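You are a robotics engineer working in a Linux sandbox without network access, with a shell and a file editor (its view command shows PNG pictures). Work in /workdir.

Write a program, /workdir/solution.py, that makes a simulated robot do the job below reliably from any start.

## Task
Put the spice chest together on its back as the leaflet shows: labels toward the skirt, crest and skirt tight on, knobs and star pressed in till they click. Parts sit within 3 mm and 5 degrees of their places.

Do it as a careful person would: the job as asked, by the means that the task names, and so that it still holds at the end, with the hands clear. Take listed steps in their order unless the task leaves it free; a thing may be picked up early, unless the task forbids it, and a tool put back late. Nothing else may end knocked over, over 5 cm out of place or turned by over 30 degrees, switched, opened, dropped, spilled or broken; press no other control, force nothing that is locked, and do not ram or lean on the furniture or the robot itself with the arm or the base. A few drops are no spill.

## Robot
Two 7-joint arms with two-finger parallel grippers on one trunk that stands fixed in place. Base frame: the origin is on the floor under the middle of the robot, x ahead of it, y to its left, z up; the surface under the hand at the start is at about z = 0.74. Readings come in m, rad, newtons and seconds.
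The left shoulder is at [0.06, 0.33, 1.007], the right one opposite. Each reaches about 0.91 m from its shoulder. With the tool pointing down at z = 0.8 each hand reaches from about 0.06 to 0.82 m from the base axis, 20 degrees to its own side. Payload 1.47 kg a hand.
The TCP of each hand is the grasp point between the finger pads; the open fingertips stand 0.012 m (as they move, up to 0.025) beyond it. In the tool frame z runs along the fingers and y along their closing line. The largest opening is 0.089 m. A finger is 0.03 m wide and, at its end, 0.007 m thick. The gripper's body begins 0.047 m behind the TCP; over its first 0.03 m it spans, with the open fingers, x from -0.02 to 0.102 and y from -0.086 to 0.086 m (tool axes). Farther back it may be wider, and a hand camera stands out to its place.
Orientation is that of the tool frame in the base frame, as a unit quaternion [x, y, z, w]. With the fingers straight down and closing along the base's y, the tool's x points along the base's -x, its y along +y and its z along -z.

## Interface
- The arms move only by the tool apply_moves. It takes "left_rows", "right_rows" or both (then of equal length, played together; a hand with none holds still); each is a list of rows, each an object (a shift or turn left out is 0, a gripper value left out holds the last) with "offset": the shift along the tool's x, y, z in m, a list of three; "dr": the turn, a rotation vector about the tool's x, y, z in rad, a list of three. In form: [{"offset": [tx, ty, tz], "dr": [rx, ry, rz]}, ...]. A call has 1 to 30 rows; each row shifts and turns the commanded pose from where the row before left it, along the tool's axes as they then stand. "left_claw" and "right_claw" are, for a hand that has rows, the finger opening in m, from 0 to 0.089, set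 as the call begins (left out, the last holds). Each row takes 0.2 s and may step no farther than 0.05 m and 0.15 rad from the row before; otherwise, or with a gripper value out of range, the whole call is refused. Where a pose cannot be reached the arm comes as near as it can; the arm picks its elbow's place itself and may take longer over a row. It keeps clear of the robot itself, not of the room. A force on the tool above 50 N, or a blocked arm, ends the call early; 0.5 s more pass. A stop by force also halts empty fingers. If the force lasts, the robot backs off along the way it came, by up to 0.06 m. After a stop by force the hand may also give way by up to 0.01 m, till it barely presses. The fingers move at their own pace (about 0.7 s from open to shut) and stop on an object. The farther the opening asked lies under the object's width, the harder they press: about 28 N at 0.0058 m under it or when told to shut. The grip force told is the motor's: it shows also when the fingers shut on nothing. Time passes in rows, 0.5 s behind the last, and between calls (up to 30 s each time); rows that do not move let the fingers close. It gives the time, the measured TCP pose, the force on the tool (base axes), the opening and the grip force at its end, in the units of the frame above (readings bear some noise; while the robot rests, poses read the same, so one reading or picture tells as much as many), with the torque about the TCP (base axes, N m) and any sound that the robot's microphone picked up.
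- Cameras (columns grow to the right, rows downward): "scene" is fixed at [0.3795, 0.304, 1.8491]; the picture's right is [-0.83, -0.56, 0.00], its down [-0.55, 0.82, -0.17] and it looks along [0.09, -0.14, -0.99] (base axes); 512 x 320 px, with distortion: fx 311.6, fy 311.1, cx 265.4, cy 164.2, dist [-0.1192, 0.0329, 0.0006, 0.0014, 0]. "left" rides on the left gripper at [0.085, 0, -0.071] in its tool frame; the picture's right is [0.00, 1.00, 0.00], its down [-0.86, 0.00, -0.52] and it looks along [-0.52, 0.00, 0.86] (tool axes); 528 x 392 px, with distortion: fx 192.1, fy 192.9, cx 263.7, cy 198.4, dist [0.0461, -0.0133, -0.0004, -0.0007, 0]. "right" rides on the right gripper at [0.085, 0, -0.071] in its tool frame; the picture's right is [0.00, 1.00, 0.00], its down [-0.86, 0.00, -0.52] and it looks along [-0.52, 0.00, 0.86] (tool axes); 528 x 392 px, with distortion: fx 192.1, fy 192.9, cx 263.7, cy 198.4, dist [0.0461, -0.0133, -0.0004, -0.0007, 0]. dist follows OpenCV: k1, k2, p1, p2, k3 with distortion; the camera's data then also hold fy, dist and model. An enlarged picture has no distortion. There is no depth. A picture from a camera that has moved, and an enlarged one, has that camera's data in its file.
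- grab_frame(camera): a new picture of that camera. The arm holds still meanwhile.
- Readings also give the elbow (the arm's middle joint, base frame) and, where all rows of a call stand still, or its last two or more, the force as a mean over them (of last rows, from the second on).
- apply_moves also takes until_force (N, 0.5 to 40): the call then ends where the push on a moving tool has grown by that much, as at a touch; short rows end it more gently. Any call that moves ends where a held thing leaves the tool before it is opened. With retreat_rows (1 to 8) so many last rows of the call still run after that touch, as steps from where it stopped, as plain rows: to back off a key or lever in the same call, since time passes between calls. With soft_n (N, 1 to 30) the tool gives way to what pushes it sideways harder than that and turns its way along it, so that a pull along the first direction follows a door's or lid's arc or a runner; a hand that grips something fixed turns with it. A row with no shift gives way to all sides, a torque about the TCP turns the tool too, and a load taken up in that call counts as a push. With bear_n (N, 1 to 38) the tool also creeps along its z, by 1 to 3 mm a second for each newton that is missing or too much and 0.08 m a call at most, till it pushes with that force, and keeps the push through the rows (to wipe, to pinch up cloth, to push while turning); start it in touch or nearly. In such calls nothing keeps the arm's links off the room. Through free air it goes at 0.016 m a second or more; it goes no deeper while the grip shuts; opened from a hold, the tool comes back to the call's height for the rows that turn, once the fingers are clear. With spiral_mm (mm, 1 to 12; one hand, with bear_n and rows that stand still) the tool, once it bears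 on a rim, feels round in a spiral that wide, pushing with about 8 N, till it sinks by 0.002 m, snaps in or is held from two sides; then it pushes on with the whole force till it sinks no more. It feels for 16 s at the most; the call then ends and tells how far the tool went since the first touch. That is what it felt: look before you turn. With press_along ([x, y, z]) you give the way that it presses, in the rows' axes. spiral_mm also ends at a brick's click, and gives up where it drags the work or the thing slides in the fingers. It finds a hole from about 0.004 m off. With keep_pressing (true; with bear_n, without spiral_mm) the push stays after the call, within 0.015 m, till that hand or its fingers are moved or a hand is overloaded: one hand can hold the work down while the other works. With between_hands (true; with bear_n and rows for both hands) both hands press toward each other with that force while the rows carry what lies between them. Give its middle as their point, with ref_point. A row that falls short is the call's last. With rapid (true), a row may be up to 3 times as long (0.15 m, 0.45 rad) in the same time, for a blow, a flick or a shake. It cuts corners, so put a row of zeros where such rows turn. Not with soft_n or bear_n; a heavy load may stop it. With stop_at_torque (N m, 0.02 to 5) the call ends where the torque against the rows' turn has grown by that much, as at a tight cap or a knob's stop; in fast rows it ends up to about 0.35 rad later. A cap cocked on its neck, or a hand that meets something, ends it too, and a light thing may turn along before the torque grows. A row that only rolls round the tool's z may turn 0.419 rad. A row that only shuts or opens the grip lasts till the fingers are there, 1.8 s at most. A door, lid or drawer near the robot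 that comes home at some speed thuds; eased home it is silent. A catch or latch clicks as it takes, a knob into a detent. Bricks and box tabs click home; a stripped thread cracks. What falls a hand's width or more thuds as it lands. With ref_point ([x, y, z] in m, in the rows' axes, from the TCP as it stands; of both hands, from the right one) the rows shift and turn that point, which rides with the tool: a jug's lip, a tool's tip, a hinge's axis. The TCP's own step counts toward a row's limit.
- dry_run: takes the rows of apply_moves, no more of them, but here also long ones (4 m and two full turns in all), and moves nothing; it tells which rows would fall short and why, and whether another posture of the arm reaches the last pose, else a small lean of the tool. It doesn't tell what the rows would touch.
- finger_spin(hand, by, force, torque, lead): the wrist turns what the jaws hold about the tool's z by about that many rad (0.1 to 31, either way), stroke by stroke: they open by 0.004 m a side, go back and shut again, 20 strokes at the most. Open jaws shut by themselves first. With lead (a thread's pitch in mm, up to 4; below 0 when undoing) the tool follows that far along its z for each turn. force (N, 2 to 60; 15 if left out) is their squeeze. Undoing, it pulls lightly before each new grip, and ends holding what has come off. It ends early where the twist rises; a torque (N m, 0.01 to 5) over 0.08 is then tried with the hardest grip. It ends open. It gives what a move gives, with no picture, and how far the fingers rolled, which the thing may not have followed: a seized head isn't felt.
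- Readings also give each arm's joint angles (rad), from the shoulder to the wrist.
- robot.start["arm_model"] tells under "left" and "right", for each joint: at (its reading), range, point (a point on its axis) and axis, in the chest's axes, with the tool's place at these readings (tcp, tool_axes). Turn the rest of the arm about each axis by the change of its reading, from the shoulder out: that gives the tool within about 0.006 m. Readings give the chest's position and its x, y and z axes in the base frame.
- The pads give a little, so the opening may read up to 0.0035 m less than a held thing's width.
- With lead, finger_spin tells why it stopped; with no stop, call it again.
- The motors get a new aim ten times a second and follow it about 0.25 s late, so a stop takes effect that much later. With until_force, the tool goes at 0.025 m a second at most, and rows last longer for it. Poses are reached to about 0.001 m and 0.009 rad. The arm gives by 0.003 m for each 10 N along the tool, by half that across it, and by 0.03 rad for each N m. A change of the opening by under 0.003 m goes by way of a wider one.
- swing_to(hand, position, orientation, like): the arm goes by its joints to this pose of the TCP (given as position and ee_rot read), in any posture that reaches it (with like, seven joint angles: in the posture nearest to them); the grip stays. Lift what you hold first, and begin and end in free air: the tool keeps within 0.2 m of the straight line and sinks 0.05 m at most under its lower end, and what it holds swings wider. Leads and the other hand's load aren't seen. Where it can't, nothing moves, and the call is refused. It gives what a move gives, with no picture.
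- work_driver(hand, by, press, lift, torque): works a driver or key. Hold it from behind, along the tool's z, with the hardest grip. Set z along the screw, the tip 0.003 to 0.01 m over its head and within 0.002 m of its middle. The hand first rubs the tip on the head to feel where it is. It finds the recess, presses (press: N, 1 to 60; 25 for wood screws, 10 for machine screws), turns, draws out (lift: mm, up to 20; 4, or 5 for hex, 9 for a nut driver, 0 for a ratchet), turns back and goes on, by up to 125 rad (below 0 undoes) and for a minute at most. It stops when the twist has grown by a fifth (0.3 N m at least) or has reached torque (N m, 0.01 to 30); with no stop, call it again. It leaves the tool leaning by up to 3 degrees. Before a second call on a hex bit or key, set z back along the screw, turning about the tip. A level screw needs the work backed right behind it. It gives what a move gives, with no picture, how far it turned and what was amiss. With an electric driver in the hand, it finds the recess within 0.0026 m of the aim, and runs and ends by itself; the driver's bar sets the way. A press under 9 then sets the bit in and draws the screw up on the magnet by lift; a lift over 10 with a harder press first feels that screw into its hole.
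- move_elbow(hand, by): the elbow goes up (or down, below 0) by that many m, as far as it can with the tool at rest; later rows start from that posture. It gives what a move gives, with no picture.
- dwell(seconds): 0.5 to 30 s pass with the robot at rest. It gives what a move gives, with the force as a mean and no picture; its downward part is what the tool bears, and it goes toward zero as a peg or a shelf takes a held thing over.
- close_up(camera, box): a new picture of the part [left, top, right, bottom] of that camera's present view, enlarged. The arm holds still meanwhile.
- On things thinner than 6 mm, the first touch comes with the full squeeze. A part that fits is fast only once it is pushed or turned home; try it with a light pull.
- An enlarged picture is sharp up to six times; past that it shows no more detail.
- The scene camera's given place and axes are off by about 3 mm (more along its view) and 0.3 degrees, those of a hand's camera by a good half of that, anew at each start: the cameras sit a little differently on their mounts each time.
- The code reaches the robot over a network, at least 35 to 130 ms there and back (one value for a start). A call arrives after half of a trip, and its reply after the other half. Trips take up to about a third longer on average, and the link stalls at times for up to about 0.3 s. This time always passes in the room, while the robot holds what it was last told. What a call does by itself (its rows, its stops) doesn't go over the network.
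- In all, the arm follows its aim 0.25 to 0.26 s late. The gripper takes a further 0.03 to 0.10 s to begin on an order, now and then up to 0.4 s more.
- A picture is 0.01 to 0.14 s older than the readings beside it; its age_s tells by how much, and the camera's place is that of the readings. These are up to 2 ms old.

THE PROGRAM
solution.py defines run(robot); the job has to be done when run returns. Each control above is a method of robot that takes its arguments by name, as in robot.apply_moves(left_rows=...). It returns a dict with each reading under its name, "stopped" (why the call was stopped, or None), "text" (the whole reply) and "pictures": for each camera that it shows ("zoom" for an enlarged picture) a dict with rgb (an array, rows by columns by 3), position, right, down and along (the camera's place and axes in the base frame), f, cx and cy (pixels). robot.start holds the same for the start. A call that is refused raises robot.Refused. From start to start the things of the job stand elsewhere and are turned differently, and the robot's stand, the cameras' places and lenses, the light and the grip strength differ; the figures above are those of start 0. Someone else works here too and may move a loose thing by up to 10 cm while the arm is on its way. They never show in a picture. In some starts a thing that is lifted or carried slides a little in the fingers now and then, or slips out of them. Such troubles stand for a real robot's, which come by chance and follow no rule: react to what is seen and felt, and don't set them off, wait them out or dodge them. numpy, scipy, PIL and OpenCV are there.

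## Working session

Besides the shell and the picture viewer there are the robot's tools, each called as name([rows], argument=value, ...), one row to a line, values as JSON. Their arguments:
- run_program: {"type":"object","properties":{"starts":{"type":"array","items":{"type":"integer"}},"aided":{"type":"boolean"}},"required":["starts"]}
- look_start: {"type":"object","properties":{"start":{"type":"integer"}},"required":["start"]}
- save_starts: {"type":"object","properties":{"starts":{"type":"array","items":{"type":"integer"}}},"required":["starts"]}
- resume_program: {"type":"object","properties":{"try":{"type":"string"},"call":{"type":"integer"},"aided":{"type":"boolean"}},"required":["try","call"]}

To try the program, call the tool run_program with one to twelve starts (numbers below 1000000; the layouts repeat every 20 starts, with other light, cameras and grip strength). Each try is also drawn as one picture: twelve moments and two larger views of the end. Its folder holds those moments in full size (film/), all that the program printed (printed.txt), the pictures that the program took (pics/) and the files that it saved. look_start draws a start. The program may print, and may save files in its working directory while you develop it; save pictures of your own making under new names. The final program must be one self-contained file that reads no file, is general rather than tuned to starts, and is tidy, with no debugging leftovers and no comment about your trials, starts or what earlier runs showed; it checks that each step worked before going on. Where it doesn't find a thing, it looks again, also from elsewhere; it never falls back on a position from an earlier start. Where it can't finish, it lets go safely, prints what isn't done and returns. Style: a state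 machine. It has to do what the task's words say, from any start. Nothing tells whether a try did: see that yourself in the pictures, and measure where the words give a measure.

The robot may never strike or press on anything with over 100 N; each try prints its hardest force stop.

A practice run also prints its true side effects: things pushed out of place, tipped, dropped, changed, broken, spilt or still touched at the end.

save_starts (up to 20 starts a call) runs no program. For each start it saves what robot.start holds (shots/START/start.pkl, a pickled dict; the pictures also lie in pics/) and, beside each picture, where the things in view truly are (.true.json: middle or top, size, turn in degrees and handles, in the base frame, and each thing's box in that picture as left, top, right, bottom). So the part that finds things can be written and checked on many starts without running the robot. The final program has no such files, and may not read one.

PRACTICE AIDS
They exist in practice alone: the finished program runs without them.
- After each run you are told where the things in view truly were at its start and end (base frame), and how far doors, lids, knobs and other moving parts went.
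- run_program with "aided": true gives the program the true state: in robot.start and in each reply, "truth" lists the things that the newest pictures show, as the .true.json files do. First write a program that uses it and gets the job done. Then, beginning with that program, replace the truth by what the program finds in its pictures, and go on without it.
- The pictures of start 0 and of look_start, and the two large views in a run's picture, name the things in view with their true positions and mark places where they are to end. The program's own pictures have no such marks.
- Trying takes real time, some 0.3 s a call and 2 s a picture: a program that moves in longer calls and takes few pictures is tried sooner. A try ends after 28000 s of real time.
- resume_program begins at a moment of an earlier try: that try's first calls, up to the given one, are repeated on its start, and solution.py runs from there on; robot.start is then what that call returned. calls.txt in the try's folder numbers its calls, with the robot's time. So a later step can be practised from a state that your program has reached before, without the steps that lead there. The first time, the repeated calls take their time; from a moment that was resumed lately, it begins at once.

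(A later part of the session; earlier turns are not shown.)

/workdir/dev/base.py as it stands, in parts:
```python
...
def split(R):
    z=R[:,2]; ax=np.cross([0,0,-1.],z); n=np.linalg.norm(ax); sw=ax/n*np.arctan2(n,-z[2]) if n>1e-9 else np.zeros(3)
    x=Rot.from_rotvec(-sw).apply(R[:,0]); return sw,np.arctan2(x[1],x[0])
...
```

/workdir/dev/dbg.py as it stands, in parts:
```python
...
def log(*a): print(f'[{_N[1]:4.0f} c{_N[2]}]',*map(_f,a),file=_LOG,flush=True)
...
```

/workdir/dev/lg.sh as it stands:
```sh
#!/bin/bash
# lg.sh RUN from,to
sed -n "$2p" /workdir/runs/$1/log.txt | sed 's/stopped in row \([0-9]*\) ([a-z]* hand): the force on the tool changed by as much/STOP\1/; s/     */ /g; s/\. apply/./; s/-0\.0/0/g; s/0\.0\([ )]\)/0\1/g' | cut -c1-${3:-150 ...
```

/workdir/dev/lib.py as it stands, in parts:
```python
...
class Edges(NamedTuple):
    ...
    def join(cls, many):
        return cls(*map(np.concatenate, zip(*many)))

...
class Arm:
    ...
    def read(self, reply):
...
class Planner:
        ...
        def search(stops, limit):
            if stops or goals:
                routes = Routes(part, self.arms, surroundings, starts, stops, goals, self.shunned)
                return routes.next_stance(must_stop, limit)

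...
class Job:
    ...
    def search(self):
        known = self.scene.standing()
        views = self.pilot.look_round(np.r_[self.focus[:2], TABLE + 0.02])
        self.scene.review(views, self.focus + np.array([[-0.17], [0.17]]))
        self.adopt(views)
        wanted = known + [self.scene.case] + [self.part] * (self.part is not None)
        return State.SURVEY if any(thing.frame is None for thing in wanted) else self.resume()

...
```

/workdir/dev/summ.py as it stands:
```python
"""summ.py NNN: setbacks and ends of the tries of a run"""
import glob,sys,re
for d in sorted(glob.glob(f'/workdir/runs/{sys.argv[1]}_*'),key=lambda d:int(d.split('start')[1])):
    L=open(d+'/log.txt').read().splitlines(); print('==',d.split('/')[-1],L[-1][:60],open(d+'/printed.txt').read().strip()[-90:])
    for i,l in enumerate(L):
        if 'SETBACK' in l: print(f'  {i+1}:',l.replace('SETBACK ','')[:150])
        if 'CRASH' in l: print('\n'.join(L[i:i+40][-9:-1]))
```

run_program(starts=[40,42,43,45,46,47,49,50,51,52,53,55], aided=true)

```text
start 40: the program ran to its end; ended at 132 s after 79 calls; force stops 0; side effects: none; picture: runs/022_start40/film.png
truly, at the start (base frame, m): black spice chest case middle [0.523, 0.215, 0.771], turned 22.0 degrees; long slotted divider middle [0.704, 0.485, 0.776], turned -90.0 degrees; short slotted divider middle [0.616, 0.485, 0.776], turned -90.0 degrees; short slotted divider middle [0.66, 0.485, 0.776], turned -90.0 degrees; red spice drawer middle [0.624, 0.024, 0.774], turned 3.0 degrees; yellow spice drawer middle [0.672, -0.124, 0.774], turned -142.0 degrees; green spice drawer middle [0.855, -0.059, 0.774], turned -87.0 degrees; blue spice drawer middle [0.738, 0.112, 0.774], turned 154.0 degrees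; cream spice drawer middle [0.743, 0.022, 0.774], turned 71.0 degrees; brown spice drawer middle [0.57, -0.132, 0.774], turned 101.0 degrees; arched crest board middle [0.518, 0.461, 0.748], turned -79.0 degrees; scalloped skirt board middle [0.405, 0.467, 0.748], turned 95.0 degrees; wooden drawer knob middle [0.52, -0.181, 0.754], turned -78.0 degrees; wooden drawer knob middle [0.366, 0.005, 0.754], turned -115.0 degrees; wooden drawer knob middle [0.62, -0.047, 0.754], turned 170.0 degrees; wooden drawer knob middle [0.43, 0.08, 0.754], turned 111.0 degrees
truly, at the end (base frame, m): black spice chest case middle [0.509, 0.216, 0.771], turned 90.0 degrees; long slotted divider middle [0.749, 0.442, 0.743], turned -104.0 degrees; short slotted divider middle [0.616, 0.485, 0.776], turned -90.0 degrees; short slotted divider middle [0.659, 0.485, 0.776], turned -90.0 degrees; red spice drawer middle [0.624, 0.024, 0.774], turned 3.0 degrees; yellow spice drawer middle [0.672, -0.124, 0.774], turned -142.0 degrees; green spice drawer middle [0.855, -0.059, 0.774], turned -87.0 degrees; blue spice drawer middle [0.738, 0.112, 0.774], turned 154.0 degrees; cream spice drawer middle [0.743, 0.022, 0.774], turned 71.0 degrees; brown spice drawer middle [0.57, -0.132, 0.774], turned 101.0 degrees; arched crest board middle [0.518, 0.461, 0.748], turned -79.0 degrees; scalloped skirt board middle [0.405, 0.467, 0.748], turned 95.0 degrees; wooden drawer knob middle [0.52, -0.181, 0.754], turned -78.0 degrees; wooden drawer knob middle [0.366, 0.005, 0.754], turned -115.0 degrees; wooden drawer knob middle [0.62, -0.047, 0.754], turned 170.0 degrees; wooden drawer knob middle [0.43, 0.08, 0.754], turned 111.0 degrees
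Not done: long divider, short divider, short divider, crest, skirt, red drawer, yellow drawer, green drawer, blue drawer, cream drawer, brown drawer, star, knob, knob, knob, knob, knob, knob

start 42: the program ran to its end; ended at 115 s after 59 calls; force stops 0; side effects: none; picture: runs/022_start42/film.png
truly, at the start (base frame, m): black spice chest case middle [0.497, 0.199, 0.771], turned 170.0 degrees; long slotted divider middle [0.704, 0.485, 0.776], turned -90.0 degrees; short slotted divider middle [0.616, 0.485, 0.776], turned -90.0 degrees; short slotted divider middle [0.66, 0.485, 0.776], turned -90.0 degrees; red spice drawer middle [0.681, 0.084, 0.774], turned 77.0 degrees; yellow spice drawer middle [0.578, -0.256, 0.774], turned 91.0 degrees; green spice drawer middle [0.699, 0.201, 0.774], turned 84.0 degrees; blue spice drawer middle [0.508, 0.059, 0.774], turned 63.0 degrees; cream spice drawer middle [0.846, -0.16, 0.774], turned -180.0 degrees; brown spice drawer middle [0.583, -0.03, 0.774], turned 91.0 degrees; arched crest board middle [0.519, 0.486, 0.748], turned -96.0 degrees; scalloped skirt board middle [0.418, 0.502, 0.748], turned -97.0 degrees; wooden drawer knob middle [0.69, -0.189, 0.754], turned 18.0 degrees; wooden drawer knob middle [0.367, -0.092, 0.754], turned -92.0 degrees; wooden drawer knob middle [0.547, -0.089, 0.754], turned -74.0 degrees; wooden drawer knob middle [0.393, 0.079, 0.748], turned -150.0 degrees
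truly, at the end (base frame, m): black spice chest case middle [0.496, 0.198, 0.771], turned 170.0 degrees; long slotted divider middle [0.497, 0.198, 0.774], turned -10.0 degrees; short slotted divider middle [0.616, 0.485, 0.776], turned -90.0 degrees; short slotted divider middle [0.66, 0.485, 0.776], turned -90.0 degrees; red spice drawer middle [0.681, 0.084, 0.774], turned 77.0 degrees; yellow spice drawer middle [0.578, -0.256, 0.774], turned 91.0 degrees; green spice drawer middle [0.699, 0.201, 0.774], turned 84.0 degrees; blue spice drawer middle [0.508, 0.059, 0.774], turned 63.0 degrees; cream spice drawer middle [0.846, -0.16, 0.774], turned -180.0 degrees; brown spice drawer middle [0.583, -0.03, 0.774], turned 91.0 degrees; arched crest board middle [0.519, 0.486, 0.748], turned -96.0 degrees; scalloped skirt board middle [0.418, 0.502, 0.748], turned -97.0 degrees; wooden drawer knob middle [0.367, -0.092, 0.754], turned -92.0 degrees; wooden drawer knob middle [0.547, -0.089, 0.754], turned -74.0 degrees; wooden drawer knob middle [0.393, 0.079, 0.748], turned -150.0 degrees; wooden drawer knob middle [0.598, 0.081, 0.754], turned 146.0 degrees
Not done: short divider, short divider, crest, skirt, red drawer, yellow drawer, green drawer, blue drawer, cream drawer, brown drawer, star, knob, knob, knob, knob, knob, knob

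start 43: the program ran to its end; ended at 186 s after 107 calls; force stops 0; side effects: none; picture: runs/022_start43/film.png
truly, at the start (base frame, m): black spice chest case middle [0.607, 0.179, 0.771], turned 41.0 degrees; long slotted divider middle [0.704, 0.435, 0.776], turned -90.0 degrees; short slotted divider middle [0.616, 0.435, 0.776], turned -90.0 degrees; short slotted divider middle [0.66, 0.435, 0.776], turned -90.0 degrees; red spice drawer middle [0.723, -0.139, 0.774], turned -148.0 degrees; yellow spice drawer middle [0.82, -0.151, 0.774], turned -147.0 degrees; green spice drawer middle [0.6, -0.01, 0.774], turned 15.0 degrees; blue spice drawer middle [0.507, -0.095, 0.774], turned -90.0 degrees; cream spice drawer middle [0.621, -0.235, 0.774], turned 144.0 degrees; brown spice drawer middle [0.501, -0.307, 0.774], turned 177.0 degrees; arched crest board middle [0.47, 0.455, 0.748], turned -108.0 degrees; scalloped skirt board middle [0.37, 0.147, 0.748], turned -108.0 degrees; wooden drawer knob middle [0.699, -0.064, 0.754], turned 77.0 degrees; wooden drawer knob middle [0.404, -0.283, 0.754], turned -28.0 degrees; wooden drawer knob middle [0.388, -0.204, 0.754], turned 75.0 degrees; wooden drawer knob middle [0.515, 0.018, 0.754], turned -37.0 degrees
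truly, at the end (base frame, m): black spice chest case middle [0.508, 0.155, 0.771], turned 90.0 degrees; long slotted divider middle [0.508, 0.155, 0.774], turned -90.0 degrees; short slotted divider middle [0.616, 0.435, 0.776], turned -90.0 degrees; short slotted divider middle [0.66, 0.435, 0.776], turned -90.0 degrees; red spice drawer middle [0.723, -0.139, 0.774], turned -148.0 degrees; yellow spice drawer middle [0.82, -0.151, 0.774], turned -147.0 degrees; green spice drawer middle [0.6, -0.01, 0.774], turned 15.0 degrees; blue spice drawer middle [0.507, -0.095, 0.774], turned -90.0 degrees; cream spice drawer middle [0.621, -0.235, 0.774], turned 144.0 degrees; brown spice drawer middle [0.501, -0.307, 0.774], turned 177.0 degrees; arched crest board middle [0.47, 0.455, 0.748], turned -108.0 degrees; scalloped skirt board middle [0.741, 0.739, 0.748], turned -135.0 degrees; wooden drawer knob middle [0.699, -0.064, 0.754], turned 77.0 degrees; wooden drawer knob middle [0.404, -0.283, 0.754], turned -28.0 degrees; wooden drawer knob middle [0.388, -0.204, 0.754], turned 75.0 degrees; wooden drawer knob middle [0.515, 0.018, 0.754], turned -37.0 degrees
Not done: short divider, short divider, crest, skirt, red drawer, yellow drawer, green drawer, blue drawer, cream drawer, brown drawer, star, knob, knob, knob, knob, knob, knob

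start 45: the program ran to its end; ended at 334 s after 179 calls; force stops 0; side effects: none; picture: runs/022_start45/film.png
truly, at the start (base frame, m): black spice chest case middle [0.634, 0.19, 0.771], turned -91.0 degrees; long slotted divider middle [0.754, 0.485, 0.776], turned -90.0 degrees; short slotted divider middle [0.666, 0.485, 0.776], turned -90.0 degrees; short slotted divider middle [0.71, 0.485, 0.776], turned -90.0 degrees; red spice drawer middle [0.881, -0.086, 0.774], turned -41.0 degrees; yellow spice drawer middle [0.557, -0.225, 0.774], turned 88.0 degrees; green spice drawer middle [0.688, 0.013, 0.774], turned 102.0 degrees; blue spice drawer middle [0.608, -0.013, 0.774], turned -91.0 degrees; cream spice drawer middle [0.885, -0.181, 0.774], turned -121.0 degrees; brown spice drawer middle [0.577, -0.11, 0.774], turned -4.0 degrees; arched crest board middle [0.566, 0.469, 0.748], turned -85.0 degrees; scalloped skirt board middle [0.465, 0.537, 0.748], turned -101.0 degrees; wooden drawer knob middle [0.445, 0.156, 0.754], turned 31.0 degrees; wooden drawer knob middle [0.747, -0.042, 0.754], turned 176.0 degrees; wooden drawer knob middle [0.526, 0.048, 0.754], turned -79.0 degrees; wooden drawer knob middle [0.668, -0.084, 0.754], turned 49.0 degrees
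truly, at the end (base frame, m): black spice chest case middle [0.605, 0.231, 0.771], turned -45.0 degrees; long slotted divider middle [0.605, 0.232, 0.774], turned 135.0 degrees; short slotted divider middle [0.626, 0.473, 0.747], turned -89.0 degrees; short slotted divider middle [0.583, 0.254, 0.774], turned -135.0 degrees; red spice drawer middle [0.881, -0.086, 0.774], turned -41.0 degrees; yellow spice drawer middle [0.557, -0.225, 0.774], turned 88.0 degrees; green spice drawer middle [0.688, 0.013, 0.774], turned 102.0 degrees; blue spice drawer middle [0.608, -0.013, 0.774], turned -91.0 degrees; cream spice drawer middle [0.885, -0.181, 0.774], turned -121.0 degrees; brown spice drawer middle [0.577, -0.11, 0.774], turned -4.0 degrees; arched crest board middle [0.565, 0.469, 0.748], turned -85.0 degrees; scalloped skirt board middle [0.465, 0.537, 0.748], turned -101.0 degrees; wooden drawer knob middle [0.445, 0.156, 0.754], turned 31.0 degrees; wooden drawer knob middle [0.735, 0.143, 0.754], turned 35.0 degrees; wooden drawer knob middle [0.526, 0.048, 0.754], turned -79.0 degrees; wooden drawer knob middle [0.668, -0.084, 0.754], turned 49.0 degrees
Not done: short divider, crest, skirt, red drawer, yellow drawer, green drawer, blue drawer, cream drawer, brown drawer, star, knob, knob, knob, knob, knob, knob

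start 46: the program ran to its end; ended at 144 s after 77 calls; force stops 0; side effects: none; picture: runs/022_start46/film.png
truly, at the start (base frame, m): black spice chest case middle [0.598, 0.279, 0.771], turned -175.0 degrees; long slotted divider middle [0.704, 0.535, 0.776], turned -90.0 degrees; short slotted divider middle [0.616, 0.535, 0.776], turned -90.0 degrees; short slotted divider middle [0.66, 0.535, 0.776], turned -90.0 degrees; red spice drawer middle [0.622, 0.125, 0.774], turned -125.0 degrees; yellow spice drawer middle [0.774, -0.116, 0.774], turned 14.0 degrees; green spice drawer middle [0.406, 0.229, 0.774], turned 84.0 degrees; blue spice drawer middle [0.634, 0.038, 0.774], turned 14.0 degrees; cream spice drawer middle [0.495, -0.205, 0.774], turned -84.0 degrees; brown spice drawer middle [0.654, -0.131, 0.774], turned -63.0 degrees; arched crest board middle [0.496, 0.511, 0.748], turned -89.0 degrees; scalloped skirt board middle [0.406, 0.603, 0.748], turned -86.0 degrees; wooden drawer knob middle [0.742, 0.193, 0.754], turned -128.0 degrees; wooden drawer knob middle [0.798, 0.049, 0.754], turned -20.0 degrees; wooden drawer knob middle [0.552, -0.121, 0.75], turned 120.0 degrees; wooden drawer knob middle [0.367, -0.071, 0.754], turned 114.0 degrees
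truly, at the end (base frame, m): black spice chest case middle [0.599, 0.278, 0.771], turned -174.0 degrees; long slotted divider middle [0.599, 0.278, 0.774], turned -174.0 degrees; short slotted divider middle [0.631, 0.281, 0.774], turned -84.0 degrees; short slotted divider middle [0.66, 0.535, 0.776], turned -90.0 degrees; red spice drawer middle [0.622, 0.125, 0.774], turned -125.0 degrees; yellow spice drawer middle [0.774, -0.116, 0.774], turned 14.0 degrees; green spice drawer middle [0.406, 0.229, 0.774], turned 84.0 degrees; blue spice drawer middle [0.634, 0.038, 0.774], turned 14.0 degrees; cream spice drawer middle [0.495, -0.205, 0.774], turned -84.0 degrees; brown spice drawer middle [0.654, -0.131, 0.774], turned -63.0 degrees; arched crest board middle [0.496, 0.511, 0.748], turned -89.0 degrees; scalloped skirt board middle [0.406, 0.603, 0.748], turned -86.0 degrees; wooden drawer knob middle [0.742, 0.193, 0.754], turned -128.0 degrees; wooden drawer knob middle [0.552, -0.121, 0.75], turned 120.0 degrees; wooden drawer knob middle [0.367, -0.071, 0.754], turned 114.0 degrees; wooden drawer knob middle [0.428, 0.115, 0.754], turned -133.0 degrees
Not done: short divider, crest, skirt, red drawer, yellow drawer, green drawer, blue drawer, cream drawer, brown drawer, star, knob, knob, knob, knob, knob, knob

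start 47: the program ran to its end; ended at 302 s after 178 calls; force stops 0; side effects: none; picture: runs/022_start47/film.png
truly, at the start (base frame, m): black spice chest case middle [0.687, 0.173, 0.771], turned -174.0 degrees; long slotted divider middle [0.754, 0.385, 0.776], turned -90.0 degrees; short slotted divider middle [0.666, 0.385, 0.776], turned -90.0 degrees; short slotted divider middle [0.71, 0.385, 0.776], turned -90.0 degrees; red spice drawer middle [0.568, 0.04, 0.774], turned 15.0 degrees; yellow spice drawer middle [0.505, -0.36, 0.774], turned 81.0 degrees; green spice drawer middle [0.751, -0.039, 0.774], turned 10.0 degrees; blue spice drawer middle [0.661, -0.057, 0.774], turned -5.0 degrees; cream spice drawer middle [0.765, -0.127, 0.774], turned 124.0 degrees; brown spice drawer middle [0.672, -0.249, 0.774], turned 55.0 degrees; arched crest board middle [0.589, 0.384, 0.748], turned -94.0 degrees; scalloped skirt board middle [0.465, 0.378, 0.748], turned -77.0 degrees; wooden drawer knob middle [0.665, -0.332, 0.754], turned 14.0 degrees; wooden drawer knob middle [0.544, -0.149, 0.754], turned -64.0 degrees; wooden drawer knob middle [0.427, -0.335, 0.754], turned -153.0 degrees; wooden drawer knob middle [0.803, -0.302, 0.754], turned -64.0 degrees
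truly, at the end (base frame, m): black spice chest case middle [0.524, 0.168, 0.771], turned -180.0 degrees; long slotted divider middle [0.524, 0.168, 0.774], turned 0.0 degrees; short slotted divider middle [0.493, 0.167, 0.774], turned 90.0 degrees; short slotted divider middle [0.556, 0.168, 0.774], turned -90.0 degrees; red spice drawer middle [0.568, 0.04, 0.774], turned 15.0 degrees; yellow spice drawer middle [0.505, -0.36, 0.774], turned 81.0 degrees; green spice drawer middle [0.751, -0.039, 0.774], turned 10.0 degrees; blue spice drawer middle [0.652, -0.001, 0.774], turned -9.0 degrees; cream spice drawer middle [0.765, -0.127, 0.774], turned 124.0 degrees; brown spice drawer middle [0.672, -0.249, 0.774], turned 55.0 degrees; arched crest board middle [0.589, 0.384, 0.748], turned -94.0 degrees; scalloped skirt board middle [0.465, 0.378, 0.748], turned -77.0 degrees; wooden drawer knob middle [0.665, -0.332, 0.754], turned 14.0 degrees; wooden drawer knob middle [0.544, -0.149, 0.754], turned -64.0 degrees; wooden drawer knob middle [0.427, -0.335, 0.754], turned -153.0 degrees; wooden drawer knob middle [0.803, -0.302, 0.754], turned -64.0 degrees
Not done: crest, skirt, red drawer, yellow drawer, green drawer, blue drawer, cream drawer, brown drawer, star, knob, knob, knob, knob, knob, knob

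start 49: the program ran to its end; ended at 562 s after 284 calls; force stops 0; side effects: none; picture: runs/022_start49/film.png
truly, at the start (base frame, m): black spice chest case middle [0.617, 0.203, 0.771], turned -110.0 degrees; long slotted divider middle [0.754, 0.485, 0.776], turned -90.0 degrees; short slotted divider middle [0.666, 0.485, 0.776], turned -90.0 degrees; short slotted divider middle [0.71, 0.485, 0.776], turned -90.0 degrees; red spice drawer middle [0.678, -0.039, 0.774], turned -101.0 degrees; yellow spice drawer middle [0.575, -0.117, 0.774], turned -140.0 degrees; green spice drawer middle [0.819, -0.159, 0.774], turned -171.0 degrees; blue spice drawer middle [0.594, 0.011, 0.774], turned -93.0 degrees; cream spice drawer middle [0.677, -0.141, 0.774], turned -51.0 degrees; brown spice drawer middle [0.785, 0.057, 0.774], turned 84.0 degrees; arched crest board middle [0.551, 0.464, 0.748], turned -67.0 degrees; scalloped skirt board middle [0.426, 0.491, 0.748], turned -86.0 degrees; wooden drawer knob middle [0.509, 0.029, 0.754], turned 131.0 degrees; wooden drawer knob middle [0.825, -0.019, 0.754], turned -148.0 degrees; wooden drawer knob middle [0.478, 0.125, 0.754], turned 81.0 degrees; wooden drawer knob middle [0.737, -0.012, 0.754], turned -101.0 degrees
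truly, at the end (base frame, m): black spice chest case middle [0.621, 0.264, 0.771], turned -165.0 degrees; long slotted divider middle [0.621, 0.265, 0.774], turned -165.0 degrees; short slotted divider middle [0.605, 0.124, 0.743], turned 90.0 degrees; short slotted divider middle [0.479, 0.205, 0.753], turned 96.0 degrees; red spice drawer middle [0.678, -0.039, 0.774], turned -101.0 degrees; yellow spice drawer middle [0.575, -0.117, 0.774], turned -140.0 degrees; green spice drawer middle [0.819, -0.159, 0.774], turned -171.0 degrees; blue spice drawer middle [0.594, 0.011, 0.774], turned -93.0 degrees; cream spice drawer middle [0.677, -0.141, 0.774], turned -51.0 degrees; brown spice drawer middle [0.785, 0.057, 0.774], turned 84.0 degrees; arched crest board middle [0.551, 0.464, 0.748], turned -67.0 degrees; scalloped skirt board middle [0.426, 0.491, 0.748], turned -86.0 degrees; wooden drawer knob middle [0.509, 0.029, 0.754], turned 131.0 degrees; wooden drawer knob middle [0.478, 0.125, 0.754], turned 81.0 degrees; wooden drawer knob middle [0.737, -0.012, 0.754], turned -101.0 degrees; wooden drawer knob middle [0.416, -0.027, 0.754], turned -109.0 degrees
Not done: short divider, short divider, crest, skirt, red drawer, yellow drawer, green drawer, blue drawer, cream drawer, brown drawer, star, knob, knob, knob, knob, knob, knob

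start 50: the program ran to its end; ended at 235 s after 143 calls; force stops 0; side effects: none; picture: runs/022_start50/film.png
truly, at the start (base frame, m): black spice chest case middle [0.559, 0.187, 0.771], turned -16.0 degrees; long slotted divider middle [0.654, 0.535, 0.776], turned -90.0 degrees; short slotted divider middle [0.566, 0.535, 0.776], turned -90.0 degrees; short slotted divider middle [0.61, 0.535, 0.776], turned -90.0 degrees; red spice drawer middle [0.662, -0.145, 0.774], turned -129.0 degrees; yellow spice drawer middle [0.605, -0.034, 0.774], turned 162.0 degrees; green spice drawer middle [0.589, 0.38, 0.774], turned 81.0 degrees; blue spice drawer middle [0.471, 0.041, 0.774], turned -26.0 degrees; cream spice drawer middle [0.735, -0.055, 0.774], turned -88.0 degrees; brown spice drawer middle [0.373, -0.214, 0.774], turned -143.0 degrees; arched crest board middle [0.468, 0.478, 0.748], turned 82.0 degrees; scalloped skirt board middle [0.353, 0.486, 0.748], turned 87.0 degrees; wooden drawer knob middle [0.406, 0.183, 0.754], turned -11.0 degrees; wooden drawer knob middle [0.463, -0.051, 0.754], turned 102.0 degrees; wooden drawer knob middle [0.376, 0.101, 0.754], turned -174.0 degrees; wooden drawer knob middle [0.317, -0.151, 0.754], turned 94.0 degrees
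truly, at the end (base frame, m): black spice chest case middle [0.525, 0.2, 0.771], turned 60.0 degrees; long slotted divider middle [0.525, 0.2, 0.774], turned -120.0 degrees; short slotted divider middle [0.444, 0.597, 0.743], turned -89.0 degrees; short slotted divider middle [0.541, 0.227, 0.774], turned -30.0 degrees; red spice drawer middle [0.662, -0.145, 0.774], turned -129.0 degrees; yellow spice drawer middle [0.605, -0.034, 0.774], turned 162.0 degrees; green spice drawer middle [0.589, 0.38, 0.774], turned 81.0 degrees; blue spice drawer middle [0.471, 0.041, 0.774], turned -26.0 degrees; cream spice drawer middle [0.735, -0.055, 0.774], turned -88.0 degrees; brown spice drawer middle [0.373, -0.214, 0.774], turned -143.0 degrees; arched crest board middle [0.7, 0.74, 0.748], turned 45.0 degrees; scalloped skirt board middle [0.353, 0.486, 0.748], turned 87.0 degrees; wooden drawer knob middle [0.406, 0.183, 0.754], turned -11.0 degrees; wooden drawer knob middle [0.463, -0.051, 0.754], turned 102.0 degrees; wooden drawer knob middle [0.376, 0.101, 0.754], turned -174.0 degrees; wooden drawer knob middle [0.317, -0.151, 0.754], turned 94.0 degrees
Not done: short divider, crest, skirt, red drawer, yellow drawer, green drawer, blue drawer, cream drawer, brown drawer, star, knob, knob, knob, knob, knob, knob

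start 51: the program ran to its end; ended at 764 s after 356 calls; force stops 0; side effects: none; picture: runs/022_start51/film.png
truly, at the start (base frame, m): black spice chest case middle [0.572, 0.349, 0.771], turned -179.0 degrees; long slotted divider middle [0.754, 0.585, 0.776], turned -90.0 degrees; short slotted divider middle [0.666, 0.585, 0.776], turned -90.0 degrees; short slotted divider middle [0.71, 0.585, 0.776], turned -90.0 degrees; red spice drawer middle [0.727, 0.039, 0.774], turned -177.0 degrees; yellow spice drawer middle [0.609, -0.055, 0.774], turned 167.0 degrees; green spice drawer middle [0.45, 0.146, 0.774], turned -175.0 degrees; blue spice drawer middle [0.547, -0.164, 0.774], turned 96.0 degrees; cream spice drawer middle [0.725, -0.1, 0.774], turned -111.0 degrees; brown spice drawer middle [0.614, 0.2, 0.774], turned -158.0 degrees; arched crest board middle [0.581, 0.558, 0.748], turned -91.0 degrees; scalloped skirt board middle [0.496, 0.589, 0.748], turned 96.0 degrees; wooden drawer knob middle [0.521, 0.129, 0.754], turned -142.0 degrees; wooden drawer knob middle [0.476, 0.254, 0.754], turned -169.0 degrees; wooden drawer knob middle [0.626, 0.076, 0.754], turned 150.0 degrees; wooden drawer knob middle [0.491, -0.176, 0.75], turned -154.0 degrees
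truly, at the end (base frame, m): black spice chest case middle [0.62, 0.313, 0.771], turned -165.0 degrees; long slotted divider middle [0.62, 0.313, 0.774], turned -164.0 degrees; short slotted divider middle [0.65, 0.322, 0.774], turned -75.0 degrees; short slotted divider middle [0.589, 0.305, 0.774], turned -74.0 degrees; red spice drawer middle [0.727, 0.039, 0.774], turned -177.0 degrees; yellow spice drawer middle [0.609, -0.055, 0.774], turned 167.0 degrees; green spice drawer middle [0.643, 0.331, 0.836], turned 38.0 degrees; blue spice drawer middle [0.547, -0.164, 0.774], turned 96.0 degrees; cream spice drawer middle [0.725, -0.1, 0.774], turned -111.0 degrees; brown spice drawer middle [0.639, 0.019, 0.774], turned 180.0 degrees; arched crest board middle [0.596, 0.399, 0.748], turned 15.0 degrees; scalloped skirt board middle [0.641, 0.238, 0.748], turned -165.0 degrees; wooden drawer knob middle [0.521, 0.129, 0.754], turned -142.0 degrees; wooden drawer knob middle [0.476, 0.254, 0.754], turned -169.0 degrees; wooden drawer knob middle [0.626, 0.076, 0.754], turned 150.0 degrees; wooden drawer knob middle [0.491, -0.176, 0.75], turned -154.0 degrees
Not done: red drawer, yellow drawer, green drawer, blue drawer, cream drawer, brown drawer, star, knob, knob, knob, knob, knob, knob

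start 52: the program ran to its end; ended at 356 s after 209 calls; force stops 0; side effects: none; picture: runs/022_start52/film.png
truly, at the start (base frame, m): black spice chest case middle [0.566, 0.157, 0.771], turned 96.0 degrees; long slotted divider middle [0.704, 0.485, 0.776], turned -90.0 degrees; short slotted divider middle [0.616, 0.485, 0.776], turned -90.0 degrees; short slotted divider middle [0.66, 0.485, 0.776], turned -90.0 degrees; red spice drawer middle [0.558, -0.196, 0.774], turned 19.0 degrees; yellow spice drawer middle [0.555, -0.088, 0.774], turned -92.0 degrees; green spice drawer middle [0.7, 0.008, 0.774], turned 9.0 degrees; blue spice drawer middle [0.419, 0.255, 0.774], turned 73.0 degrees; cream spice drawer middle [0.792, -0.085, 0.774], turned 126.0 degrees; brown spice drawer middle [0.687, -0.105, 0.774], turned 89.0 degrees; arched crest board middle [0.509, 0.494, 0.748], turned -90.0 degrees; scalloped skirt board middle [0.427, 0.52, 0.748], turned 88.0 degrees; wooden drawer knob middle [0.439, 0.063, 0.754], turned 102.0 degrees; wooden drawer knob middle [0.681, 0.087, 0.754], turned -132.0 degrees; wooden drawer knob middle [0.542, -0.148, 0.75], turned 99.0 degrees; wooden drawer knob middle [0.362, -0.143, 0.754], turned -53.0 degrees
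truly, at the end (base frame, m): black spice chest case middle [0.573, 0.243, 0.771], turned -180.0 degrees; long slotted divider middle [0.573, 0.243, 0.774], turned -180.0 degrees; short slotted divider middle [0.604, 0.243, 0.774], turned -90.0 degrees; short slotted divider middle [0.541, 0.243, 0.774], turned -90.0 degrees; red spice drawer middle [0.558, -0.196, 0.774], turned 19.0 degrees; yellow spice drawer middle [0.555, -0.088, 0.774], turned -92.0 degrees; green spice drawer middle [0.7, 0.008, 0.774], turned 9.0 degrees; blue spice drawer middle [0.509, 0.216, 0.78], turned 1.0 degrees; cream spice drawer middle [0.792, -0.085, 0.774], turned 126.0 degrees; brown spice drawer middle [0.687, -0.105, 0.774], turned 89.0 degrees; arched crest board middle [0.572, 0.332, 0.748], turned 0.0 degrees; scalloped skirt board middle [0.573, 0.165, 0.748], turned -180.0 degrees; wooden drawer knob middle [0.439, 0.063, 0.754], turned 102.0 degrees; wooden drawer knob middle [0.44, -0.025, 0.764], turned -122.0 degrees; wooden drawer knob middle [0.542, -0.148, 0.75], turned 99.0 degrees; wooden drawer knob middle [0.362, -0.143, 0.754], turned -53.0 degrees
Not done: red drawer, yellow drawer, green drawer, cream drawer, brown drawer, star, knob, knob, knob, knob, knob, knob

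start 53: the program ran to its end; ended at 554 s after 287 calls; force stops 0; side effects: none; picture: runs/022_start53/film.png
truly, at the start (base frame, m): black spice chest case middle [0.567, 0.205, 0.771], turned -85.0 degrees; long slotted divider middle [0.704, 0.485, 0.776], turned -90.0 degrees; short slotted divider middle [0.616, 0.485, 0.776], turned -90.0 degrees; short slotted divider middle [0.66, 0.485, 0.776], turned -90.0 degrees; red spice drawer middle [0.875, -0.043, 0.774], turned -18.0 degrees; yellow spice drawer middle [0.599, -0.188, 0.774], turned -120.0 degrees; green spice drawer middle [0.479, 0.038, 0.774], turned 154.0 degrees; blue spice drawer middle [0.432, 0.25, 0.774], turned -95.0 degrees; cream spice drawer middle [0.756, -0.172, 0.774], turned 18.0 degrees; brown spice drawer middle [0.544, -0.047, 0.774], turned -161.0 degrees; arched crest board middle [0.532, 0.491, 0.748], turned -107.0 degrees; scalloped skirt board middle [0.42, 0.479, 0.748], turned 93.0 degrees; wooden drawer knob middle [0.445, 0.109, 0.754], turned 141.0 degrees; wooden drawer knob middle [0.705, 0.153, 0.754], turned -31.0 degrees; wooden drawer knob middle [0.674, -0.109, 0.754], turned 75.0 degrees; wooden drawer knob middle [0.682, 0.015, 0.754], turned -69.0 degrees
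truly, at the end (base frame, m): black spice chest case middle [0.536, 0.233, 0.771], turned 90.0 degrees; long slotted divider middle [0.536, 0.233, 0.774], turned -90.0 degrees; short slotted divider middle [0.536, 0.264, 0.774], turned 0.0 degrees; short slotted divider middle [0.536, 0.201, 0.774], turned 180.0 degrees; red spice drawer middle [0.875, -0.043, 0.774], turned -18.0 degrees; yellow spice drawer middle [0.599, -0.188, 0.774], turned -120.0 degrees; green spice drawer middle [0.479, 0.038, 0.774], turned 154.0 degrees; blue spice drawer middle [0.71, 0.371, 0.774], turned -90.0 degrees; cream spice drawer middle [0.756, -0.172, 0.774], turned 18.0 degrees; brown spice drawer middle [0.544, -0.047, 0.774], turned -161.0 degrees; arched crest board middle [0.436, 0.363, 0.773], turned 169.0 degrees; scalloped skirt board middle [0.615, 0.233, 0.748], turned -90.0 degrees; wooden drawer knob middle [0.445, 0.109, 0.754], turned 141.0 degrees; wooden drawer knob middle [0.705, 0.153, 0.754], turned -31.0 degrees; wooden drawer knob middle [0.674, -0.109, 0.754], turned 75.0 degrees; wooden drawer knob middle [0.682, 0.015, 0.754], turned -69.0 degrees
Not done: crest, red drawer, yellow drawer, green drawer, blue drawer, cream drawer, brown drawer, star, knob, knob, knob, knob, knob, knob

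start 55: the program ran to its end; ended at 325 s after 188 calls; force stops 0; side effects: none; picture: runs/022_start55/film.png
truly, at the start (base frame, m): black spice chest case middle [0.548, 0.289, 0.771], turned 170.0 degrees; long slotted divider middle [0.754, 0.585, 0.776], turned -90.0 degrees; short slotted divider middle [0.666, 0.585, 0.776], turned -90.0 degrees; short slotted divider middle [0.71, 0.585, 0.776], turned -90.0 degrees; red spice drawer middle [0.656, 0.096, 0.774], turned -22.0 degrees; yellow spice drawer middle [0.728, 0.319, 0.774], turned 76.0 degrees; green spice drawer middle [0.852, 0.004, 0.774], turned -33.0 degrees; blue spice drawer middle [0.758, 0.22, 0.774], turned -99.0 degrees; cream spice drawer middle [0.723, -0.001, 0.774], turned -159.0 degrees; brown spice drawer middle [0.625, -0.023, 0.774], turned 179.0 degrees; arched crest board middle [0.46, 0.572, 0.748], turned -91.0 degrees; scalloped skirt board middle [0.63, 0.435, 0.748], turned 172.0 degrees; wooden drawer knob middle [0.445, 0.162, 0.754], turned -25.0 degrees; wooden drawer knob middle [0.412, 0.081, 0.754], turned -162.0 degrees; wooden drawer knob middle [0.612, -0.078, 0.754], turned 28.0 degrees; wooden drawer knob middle [0.56, 0.148, 0.754], turned -32.0 degrees
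truly, at the end (base frame, m): black spice chest case middle [0.525, 0.327, 0.771], turned 180.0 degrees; long slotted divider middle [0.524, 0.327, 0.774], turned 180.0 degrees; short slotted divider middle [0.556, 0.327, 0.774], turned -90.0 degrees; short slotted divider middle [0.493, 0.327, 0.774], turned -90.0 degrees; red spice drawer middle [0.656, 0.096, 0.774], turned -22.0 degrees; yellow spice drawer middle [0.728, 0.319, 0.774], turned 76.0 degrees; green spice drawer middle [0.852, 0.004, 0.774], turned -33.0 degrees; blue spice drawer middle [0.758, 0.22, 0.774], turned -99.0 degrees; cream spice drawer middle [0.723, -0.001, 0.774], turned -159.0 degrees; brown spice drawer middle [0.625, -0.023, 0.774], turned 179.0 degrees; arched crest board middle [0.525, 0.416, 0.748], turned 0.0 degrees; scalloped skirt board middle [0.525, 0.249, 0.748], turned 180.0 degrees; wooden drawer knob middle [0.445, 0.162, 0.754], turned -25.0 degrees; wooden drawer knob middle [0.412, 0.081, 0.754], turned -162.0 degrees; wooden drawer knob middle [0.612, -0.078, 0.754], turned 28.0 degrees; wooden drawer knob middle [0.49, 0.074, 0.764], turned -44.0 degrees
Not done: red drawer, yellow drawer, green drawer, blue drawer, cream drawer, brown drawer, star, knob, knob, knob, knob, knob, knob
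```

```bash
cd /workdir && python dev/summ.py 022 | cut -c1-130 | grep -v ": hook"; grep -c "HOOK recovered" runs/022_*/log.txt | tr '\n' ' '; grep -n "HAND_OVER" runs/022_*/log.txt
```

```text
== 022_start40 [ 132 c79] cpu 23.52 wall 204.80  drawer, blue drawer, cream drawer, brown drawer, star, knob, knob, knob, knob, kn
  25: [  92 c50] long divider : it has slipped out of the fingers
  29: [  97 c54] long divider : there is no way to move it
  33: [ 103 c59] long divider : there is no way to move it
  37: [ 111 c65] long divider : there is no way to move it
  41: [ 119 c71] long divider : there is no way to move it
  45: [ 126 c77] long divider : there is no way to move it
== 022_start42 [ 115 c59] cpu 18.37 wall 214.04  drawer, blue drawer, cream drawer, brown drawer, star, knob, knob, knob, knob, kn
  16: [  74 c36] long divider : it has slipped out of the fingers
== 022_start43 [ 186 c107] cpu 26.25 wall 303.30  drawer, blue drawer, cream drawer, brown drawer, star, knob, knob, knob, knob, k
  25: [  87 c48] long divider : it has slipped out of the fingers
  36: [ 106 c59] skirt : the left arm was stopped: stopped in row 1 (left hand): the held thing left the tool; the commanded pose 
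  38: [ 107 c60] skirt : it has slipped out of the fingers
  43: [ 122 c69] long divider : there is no way to move it as it lies
  55: [ 146 c83] long divider : there is no way to move it
== 022_start45 [ 334 c179] cpu 45.15 wall 520.33  drawer, blue drawer, cream drawer, brown drawer, star, knob, knob, knob, knob, k
  44: [ 130 c71] long divider : one end is caught on the rim
  66: [ 181 c95] long divider : it does not go in
  81: [ 209 c110] long divider : one end is caught on the rim
  112: [ 266 c144] short divider : it has slipped out of the fingers
  134: [ 298 c165] short divider : there is no way to move it
  138: [ 306 c169] short divider : there is no way to move it
  142: [ 314 c172] short divider : there is no way to move it
  146: [ 321 c175] short divider : there is no way to move it
  150: [ 329 c178] short divider : there is no way to move it
== 022_start46 [ 144 c77] cpu 30.23 wall 277.24  drawer, blue drawer, cream drawer, brown drawer, star, knob, knob, knob, knob, kn
  33: [ 110 c54] short divider : it has slipped out of the fingers
== 022_start47 [ 302 c178] cpu 31.86 wall 464.54  drawer, blue drawer, cream drawer, brown drawer, star, knob, knob, knob, knob, k
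  57: [ 148 c87] short divider : it has slipped out of the fingers
== 022_start49 [ 562 c284] cpu 97.35 wall 898.47  drawer, blue drawer, cream drawer, brown drawer, star, knob, knob, knob, knob, k
  42: [ 116 c66] short divider : it has slipped out of the fingers
  50: [ 128 c73] short divider : there is no way to move it as it lies
  72: [ 170 c94] short divider : it does not go in
  101: [ 256 c133] short divider : it does not go in
  123: [ 321 c159] short divider : it is no longer held as it was
  125: [ 322 c160] short divider : it has slipped out of the fingers
  157: [ 409 c208] short divider : the fingers did not close on it
  167: [ 427 c218] short divider : it is not where it was
  197: [ 542 c272] short divider : the fingers did not close on it
  207: [ 558 c282] short divider : there is no way to move it as it lies
== 022_start50 [ 235 c143] cpu 34.56 wall 392.98  drawer, blue drawer, cream drawer, brown drawer, star, knob, knob, knob, knob, k
  40: [ 118 c65] short divider : the left arm was stopped: stopped in row 2 (left hand): the held thing left the tool; the command
  42: [ 119 c66] short divider : it has slipped out of the fingers
  75: [ 172 c102] short divider : there is no way to move it
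  84: [ 188 c112] short divider : the fingers did not close on it
  95: [ 203 c122] short divider : the fingers did not close on it
  105: [ 219 c133] short divider : the fingers did not close on it
  113: [ 230 c141] short divider : it is not where it was
== 022_start51 [ 764 c356] cpu 215.25 wall 1166.62  drawer, blue drawer, cream drawer, brown drawer, star, knob, knob, knob, knob,
  135: [ 284 c169] green drawer : it has slipped out of the fingers
  151: [ 337 c197] None : the case or the long divider is not to be seen
  157: [ 406 c225] None : the case or the long divider is not to be seen
  163: [ 468 c252] None : the case or the long divider is not to be seen
  168: [ 540 c279] None : the case or the long divider is not to be seen
  173: [ 613 c305] None : the case or the long divider is not to be seen
  178: [ 672 c330] None : the case or the long divider is not to be seen
  185: [ 732 c355] None : the case or the long divider is not to be seen
== 022_start52 [ 356 c209] cpu 31.83 wall 541.85 drawer, green drawer, cream drawer, brown drawer, star, knob, knob, knob, knob, k
  138: [ 297 c174] blue drawer : it has slipped out of the fingers
== 022_start53 [ 554 c287] cpu 79.75 wall 751.10  drawer, blue drawer, cream drawer, brown drawer, star, knob, knob, knob, knob, k
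  108: [ 249 c144] crest : it has slipped out of the fingers
  114: [ 296 c172] crest : it is not to be seen
  118: [ 344 c196] crest : it is not to be seen
  122: [ 393 c220] crest : it is not to be seen
  136: [ 483 c259] crest : there is no way to move it
  142: [ 539 c286] crest : it is not to be seen
== 022_start55 [ 325 c188] cpu 39.95 wall 497.00  drawer, blue drawer, cream drawer, brown drawer, star, knob, knob, knob, knob, k
runs/022_start40/log.txt:0 runs/022_start42/log.txt:1 runs/022_start43/log.txt:1 runs/022_start45/log.txt:0 runs/022_start46/log.txt:1 runs/022_start47/log.txt:1 runs/022_start49/log.txt:0 runs/022_start50/log.txt:0 runs/022_start51/log.txt:0 runs/022_start52/log.txt:1 runs/022_start53/log.txt:0 runs/022_start55/log.txt:1 runs/022_start47/log.txt:105:[ 268 c159] HAND_OVER short divider
```

```bash
cd /workdir && dev/lg.sh 022_start45 28,104 170
```

```text
[ 101 c54] PLACE case l tool (562.5 190.8 795.9 134.9 0.6) lift 0.00 open 21.80 cost 0.00 table GOAL
[ 103 c55] . l 7   F (0.1 0 -1.4) T (-0.6 3.1 0.1) w 14.90 off (1.7 0.9 -0.4)
[ 105 c58] trk case v 19 ok 0.80 0.89 (-0.8 -1.6 -0.4 0 0 -0.2)
[ 105 c58] APPROACH long divider
[ 111 c61] trk rack v 20 ok 0.71 0.64 (1.2 0.8 -0.2 0 0 0)
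[ 111 c61] fit long divider v 20 ok 0.91 0.83 (-0.8 0.1 0 0 0 0)
[ 111 c61] GRIP long divider l tool (754.6 482.5 797.8 90 15.0) lift 0.00 open 21.00 cost 0.37 table 
[ 114 c62] . l 13   F (0 0.2 -0.5) T (0.1 -0.2 -0.2) w 21.80 off (-0.1 -0.1 0.1)
[ 115 c63] . l 1   F (-0.5 -0.5 0.6) T (0.1 0.2 0) w 5.90 off (-0.2 -0.1 0)
[ 117 c64] CARRY long divider
[ 121 c67] hand long divider v 21 ok 0.85 0.78 (0.4 -0.2 0 0.1 0 -0.1) lean 0.08
[ 121 c68] trk case v 22 ok 0.80 0.85 (0.4 -0.3 -0.5 0 0 0)
[ 121 c68] PLACE long divider l tool (607.7 229.8 795.4 134.9 15.0) lift 0.00 open 13.00 cost 0.03 case GOAL
[ 123 c69] . l 7   F (0.7 -0.8 -0.3) T (0.2 0 0.2) w 5.90 off (0.9 1.3 57.6)
[ 129 c70] . l 24   F (-2.5 0.1 2.2) T (-0.9 -0.4 -0.8) w 5.90 off (0.3 0.9 50.5)
[ 130 c71] . l 3   F (-2.7 0.7 3.7) T (-1.5 -0.7 -0.5) w 5.90 off (1.2 0.3 45.5)
[ 130 c71] SETBACK long divider : one end is caught on the rim
[ 130 c71] RECOVER long divider
[ 131 c72] SEARCH long divider
[ 141 c77] CARRY long divider
[ 141 c77] LEVEL long divider
[ 144 c79] trk case v 25 ok 0.82 0.87 (-1.0 -0.7 0 0 0 -0.1)
[ 148 c80] . l 21 stopped in row 18 (left hand): the force on the tool changed by as muc  F (0.2 0.4 0.1) T (-0.4 0 0.1) w 5.90 off (38.6 46.1 55.2)
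[ 149 c81] CARRY long divider
[ 150 c83] hand long divider v 26 ok 0.83 0.88 (0.1 1.0 0.3 -0.6 0 0.6) lean 0.71
[ 150 c84] trk case v 27 ok 0.82 0.90 (0.3 0.4 0.1 0 0 0)
[ 150 c84] PLACE long divider l tool (604.4 234.0 794.1 -45.3 15.6) lift 0.00 open 13.00 cost 0.03 case GOAL
[ 152 c85] . l 7   F (-0.3 0.2 -0.7) T (0.1 -0.2 0.1) w 5.90 off (-0.2 -1.3 54.7)
[ 158 c86] . l 24   F (1.0 -1.1 3.9) T (1.4 2.1 -0.2) w 5.90 off (-1.6 -1.9 50.4)
[ 159 c87] . l 3 STOP3  F (0.3 -1.2 0.7) T (0 0.1 0.5) w 5.90 off (-1.6 -1.3 48.8)
[ 159 c88] fit case v 28 ok 0.84 0.76 (-0.2 0.1 0.2 0 0 0)
[ 161 c89] . l 10 STOP3  F (-0.8 0 0.1) T (0.6 0.8 -0.1) w 5.90 off (-1.1 -0.2 43.9)
[ 166 c90] . l 24   F (-1.2 -0.4 2.0) T (1.4 1.5 0.6) w 5.90 off (-1.5 -0.6 42.5)
[ 168 c91] . l 9 STOP6  F (0 0.7 -0.1) T (0.6 0.3 -0.2) w 5.90 off (-0.6 0.4 28.0)
[ 173 c92] . l 24   F (-1.2 -0.2 2.3) T (1.7 1.9 0.4) w 5.90 off (-2.8 -1.0 25.6)
[ 175 c93] . l 6 STOP3  F (-0.4 -0.9 1.6) T (-0.9 -0.6 0) w 5.90 off (-2.8 -1.1 23.1)
[ 180 c94] . l 24   F (-2.1 -0.1 6.0) T (-0.5 0.3 0.3) w 5.90 off (-1.2 -0.6 23.2)
[ 181 c95] . l 5 STOP3  F (0.8 0.9 -0.2) T (0 -0.6 0.2) w 5.90 off (-1.6 -0.4 22.7)
[ 181 c95] SETBACK long divider : it does not go in
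[ 181 c95] RECOVER long divider
[ 182 c96] SEARCH long divider
[ 189 c100] trk case v 30 ok 0.74 0.92 (2.4 -0.9 0 0 0 -0.7)
[ 189 c100] CARRY long divider
[ 189 c100] LEVEL long divider
[ 192 c102] trk case v 31 ok 0.80 0.87 (0.7 1.1 0 0 0 0.1)
[ 197 c103] . l 21 stopped in row 20 (left hand): the force on the tool changed by as muc  F (-0.3 -0.7 0.1) T (0.4 0.5 -0.3) w 5.90 off (-40.1 -45.4 49.5)
[ 198 c104] CARRY long divider
[ 200 c106] hand long divider v 32 ok 0.81 0.86 (-1.0 0.7 1.4 -0.7 -0.1 0.1) lean 0.81
[ 200 c107] trk case v 33 ok 0.84 0.84 (0 -0.6 -0.1 0 0 -0.1)
[ 200 c107] PLACE long divider l tool (607.5 228.1 786.1 133.5 16.3) lift 0.00 open 13.00 cost 0.03 case GOAL
[ 202 c108] . l 7   F (-0.6 0.6 0.3) T (0.3 -0.1 0.1) w 5.90 off (0.1 -0.1 57.1)
[ 207 c109] . l 24   F (-2.6 -0.3 3.9) T (-1.9 -1.5 -0.5) w 5.90 off (1.6 -1.4 52.1)
[ 209 c110] . l 3   F (-0.4 1.2 1.6) T (-2.2 -1.2 0.3) w 5.90 off (1.1 -1.1 45.1)
[ 209 c110] SETBACK long divider : one end is caught on the rim
[ 209 c110] RECOVER long divider
[ 210 c111] SEARCH long divider
[ 220 c116] CARRY long divider
[ 220 c116] LEVEL long divider
[ 222 c118] trk case v 36 ok 0.81 0.85 (-0.5 -0.7 0.1 0 0 -0.1)
[ 226 c119] . l 21 stopped in row 18 (left hand): the force on the tool changed by as muc  F (0 -0.5 -0.2) T (-0.3 -0.4 0.2) w 5.90 off (41.5 42.2 55.5)
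[ 228 c120] CARRY long divider
[ 229 c122] hand long divider v 37 ok 0.87 0.92 (-0.3 -0.2 0.9 -0.1 0 -0.4) lean 0.77
[ 229 c123] trk case v 38 ok 0.82 0.89 (0 0.3 0 0 0 0.1)
[ 229 c123] PLACE long divider l tool (606.8 230.5 784.8 -46.3 17.0) lift 0.00 open 13.00 cost 0.04 case GOAL
[ 231 c124] . l 7   F (-0.2 -0.1 -0.3) T (0.2 0 -0.1) w 5.90 off (-0.7 -1.8 58.8)
[ 237 c125] . l 24   F (-0.1 -0.1 2.9) T (1.6 1.7 -0.3) w 5.90 off (-0.9 -2.8 52.5)
[ 238 c126] . l 3 STOP3  F (0.8 -0.4 0.9) T (0.8 0.5 -0.1) w 5.90 off (-0.9 -2.6 50.6)
[ 238 c127] fit case v 39 ok 0.83 0.77 (0.6 0.2 0.2 0 0 0.4)
[ 240 c128] . l 11 STOP4  F (-0.5 0.2 -0.6) T (0 0 0.1) w 5.90 off (-0.8 -2.0 48.9)
[ 245 c129] . l 24   F (-0.5 -3.4 1.7) T (0.7 1.5 -0.2) w 5.90 off (-0.9 -1.7 46.1)
[ 248 c130] . l 10   F (-1.1 1.6 5.0) T (-2.9 -0.2 0.4) w 5.90 off (-1.6 -0.4 -0.4)
[ 250 c133] trk case v 40 ok 0.78 0.80 (-2.5 -0.5 0.3 0 0 0.2)
[ 250 c133] fit long divider v 40 ok 0.83 0.95 (0 -0.6 1.5 -0.9 -0.6 -0.1)
[ 250 c133] APPROACH short divider
[ 254 c136] trk rack v 41 ok 0.66 0.89 (-1.8 -0.7 0.1 0 0 0)
[ 254 c136] fit short divider v 41 ok 0.92 0.59 (-0.2 0 0 0 0 0.1)
[ 254 c136] GRIP short divider l tool (665.8 486.1 807.2 -89.9 0) lift 0.00 open 21.00 cost 0.23 table 
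```

```bash
cd /workdir && cat > dev/divstat.py <<'EOF'
import glob,re,sys,numpy as np
num=lambda s:np.array([float(x) for x in s.split()])
for pat in sys.argv[1:]:
  for d in sorted(glob.glob(f'/workdir/runs/{pat}_*')):
    L=open(d+'/log.txt').read().splitlines()
    for i,l in enumerate(L):
        m=re.search(r'PLACE (long|short) divider . tool \(([^)]*)\).*case',l)
        if not m: continue
        a=np.radians(num(m[2])[3]); R=np.array([[np.cos(a),np.sin(a),0],[-np.sin(a),np.cos(a),0],[0,0,1]]); out=[]; end=''; n=0
        for k in L[i+1:i+22]:
            g=re.search(r'\. . (\d+) (\S*).* F \(([^)]*)\) T \(([^)]*)\).*off \(([^)]*)\)',k)
            if g:
                n+=1; F,T,o=R@num(g[3]),R@num(g[4]),R@num(g[5])
                if n==1: out.append(f'o{o[0]:+.1f}{o[1]:+.1f}')
                elif n in(2,3): out.append(f'F{F[0]:+.1f}{F[1]:+.1f}{F[2]:+.1f} T{T[1]:+.1f}')
                else: out.append(f'{o[2]:.0f}'+'r'*(g[1]=='24'))
            elif 'SETBACK' in k: end='FAIL'; break
            elif 'trk case' in k: break
        print(d[-11:].replace('_start',':')[-6:],m[1][0],round(num(m[2])[4]),' | '.join(out),end)
EOF
python dev/divstat.py 019 022 | awk '$2=="l"' ; python dev/divstat.py 019 022 | awk '$2=="s"' | awk -F'|' 'NF>4 || /FAIL/' ; python dev/divstat.py 019 022 | awk '$2=="s"' | wc -l
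```

```text
019:16 l 15  
019:17 l 0  
019:18 l 15  FAIL
019:18 l 15  FAIL
019:18 l 15  FAIL
019:18 l 15  FAIL
019:19 l 0  
019:21 l 15  
019:22 l 0  
019:24 l 0  
019:25 l 15  
019:27 l 0  
019:28 l 0  
019:30 l 0  
022:42 l 0  
022:43 l 15  
022:45 l 15  FAIL
022:45 l 16  FAIL
022:45 l 16  FAIL
022:45 l 17  
022:46 l 0  
022:47 l 0  
022:49 l 15  
022:50 l 0  
022:51 l 15  
022:52 l 0  
022:53 l 0  
022:55 l 15  
022:49 s 0  FAIL
022:49 s 1  FAIL
35
```

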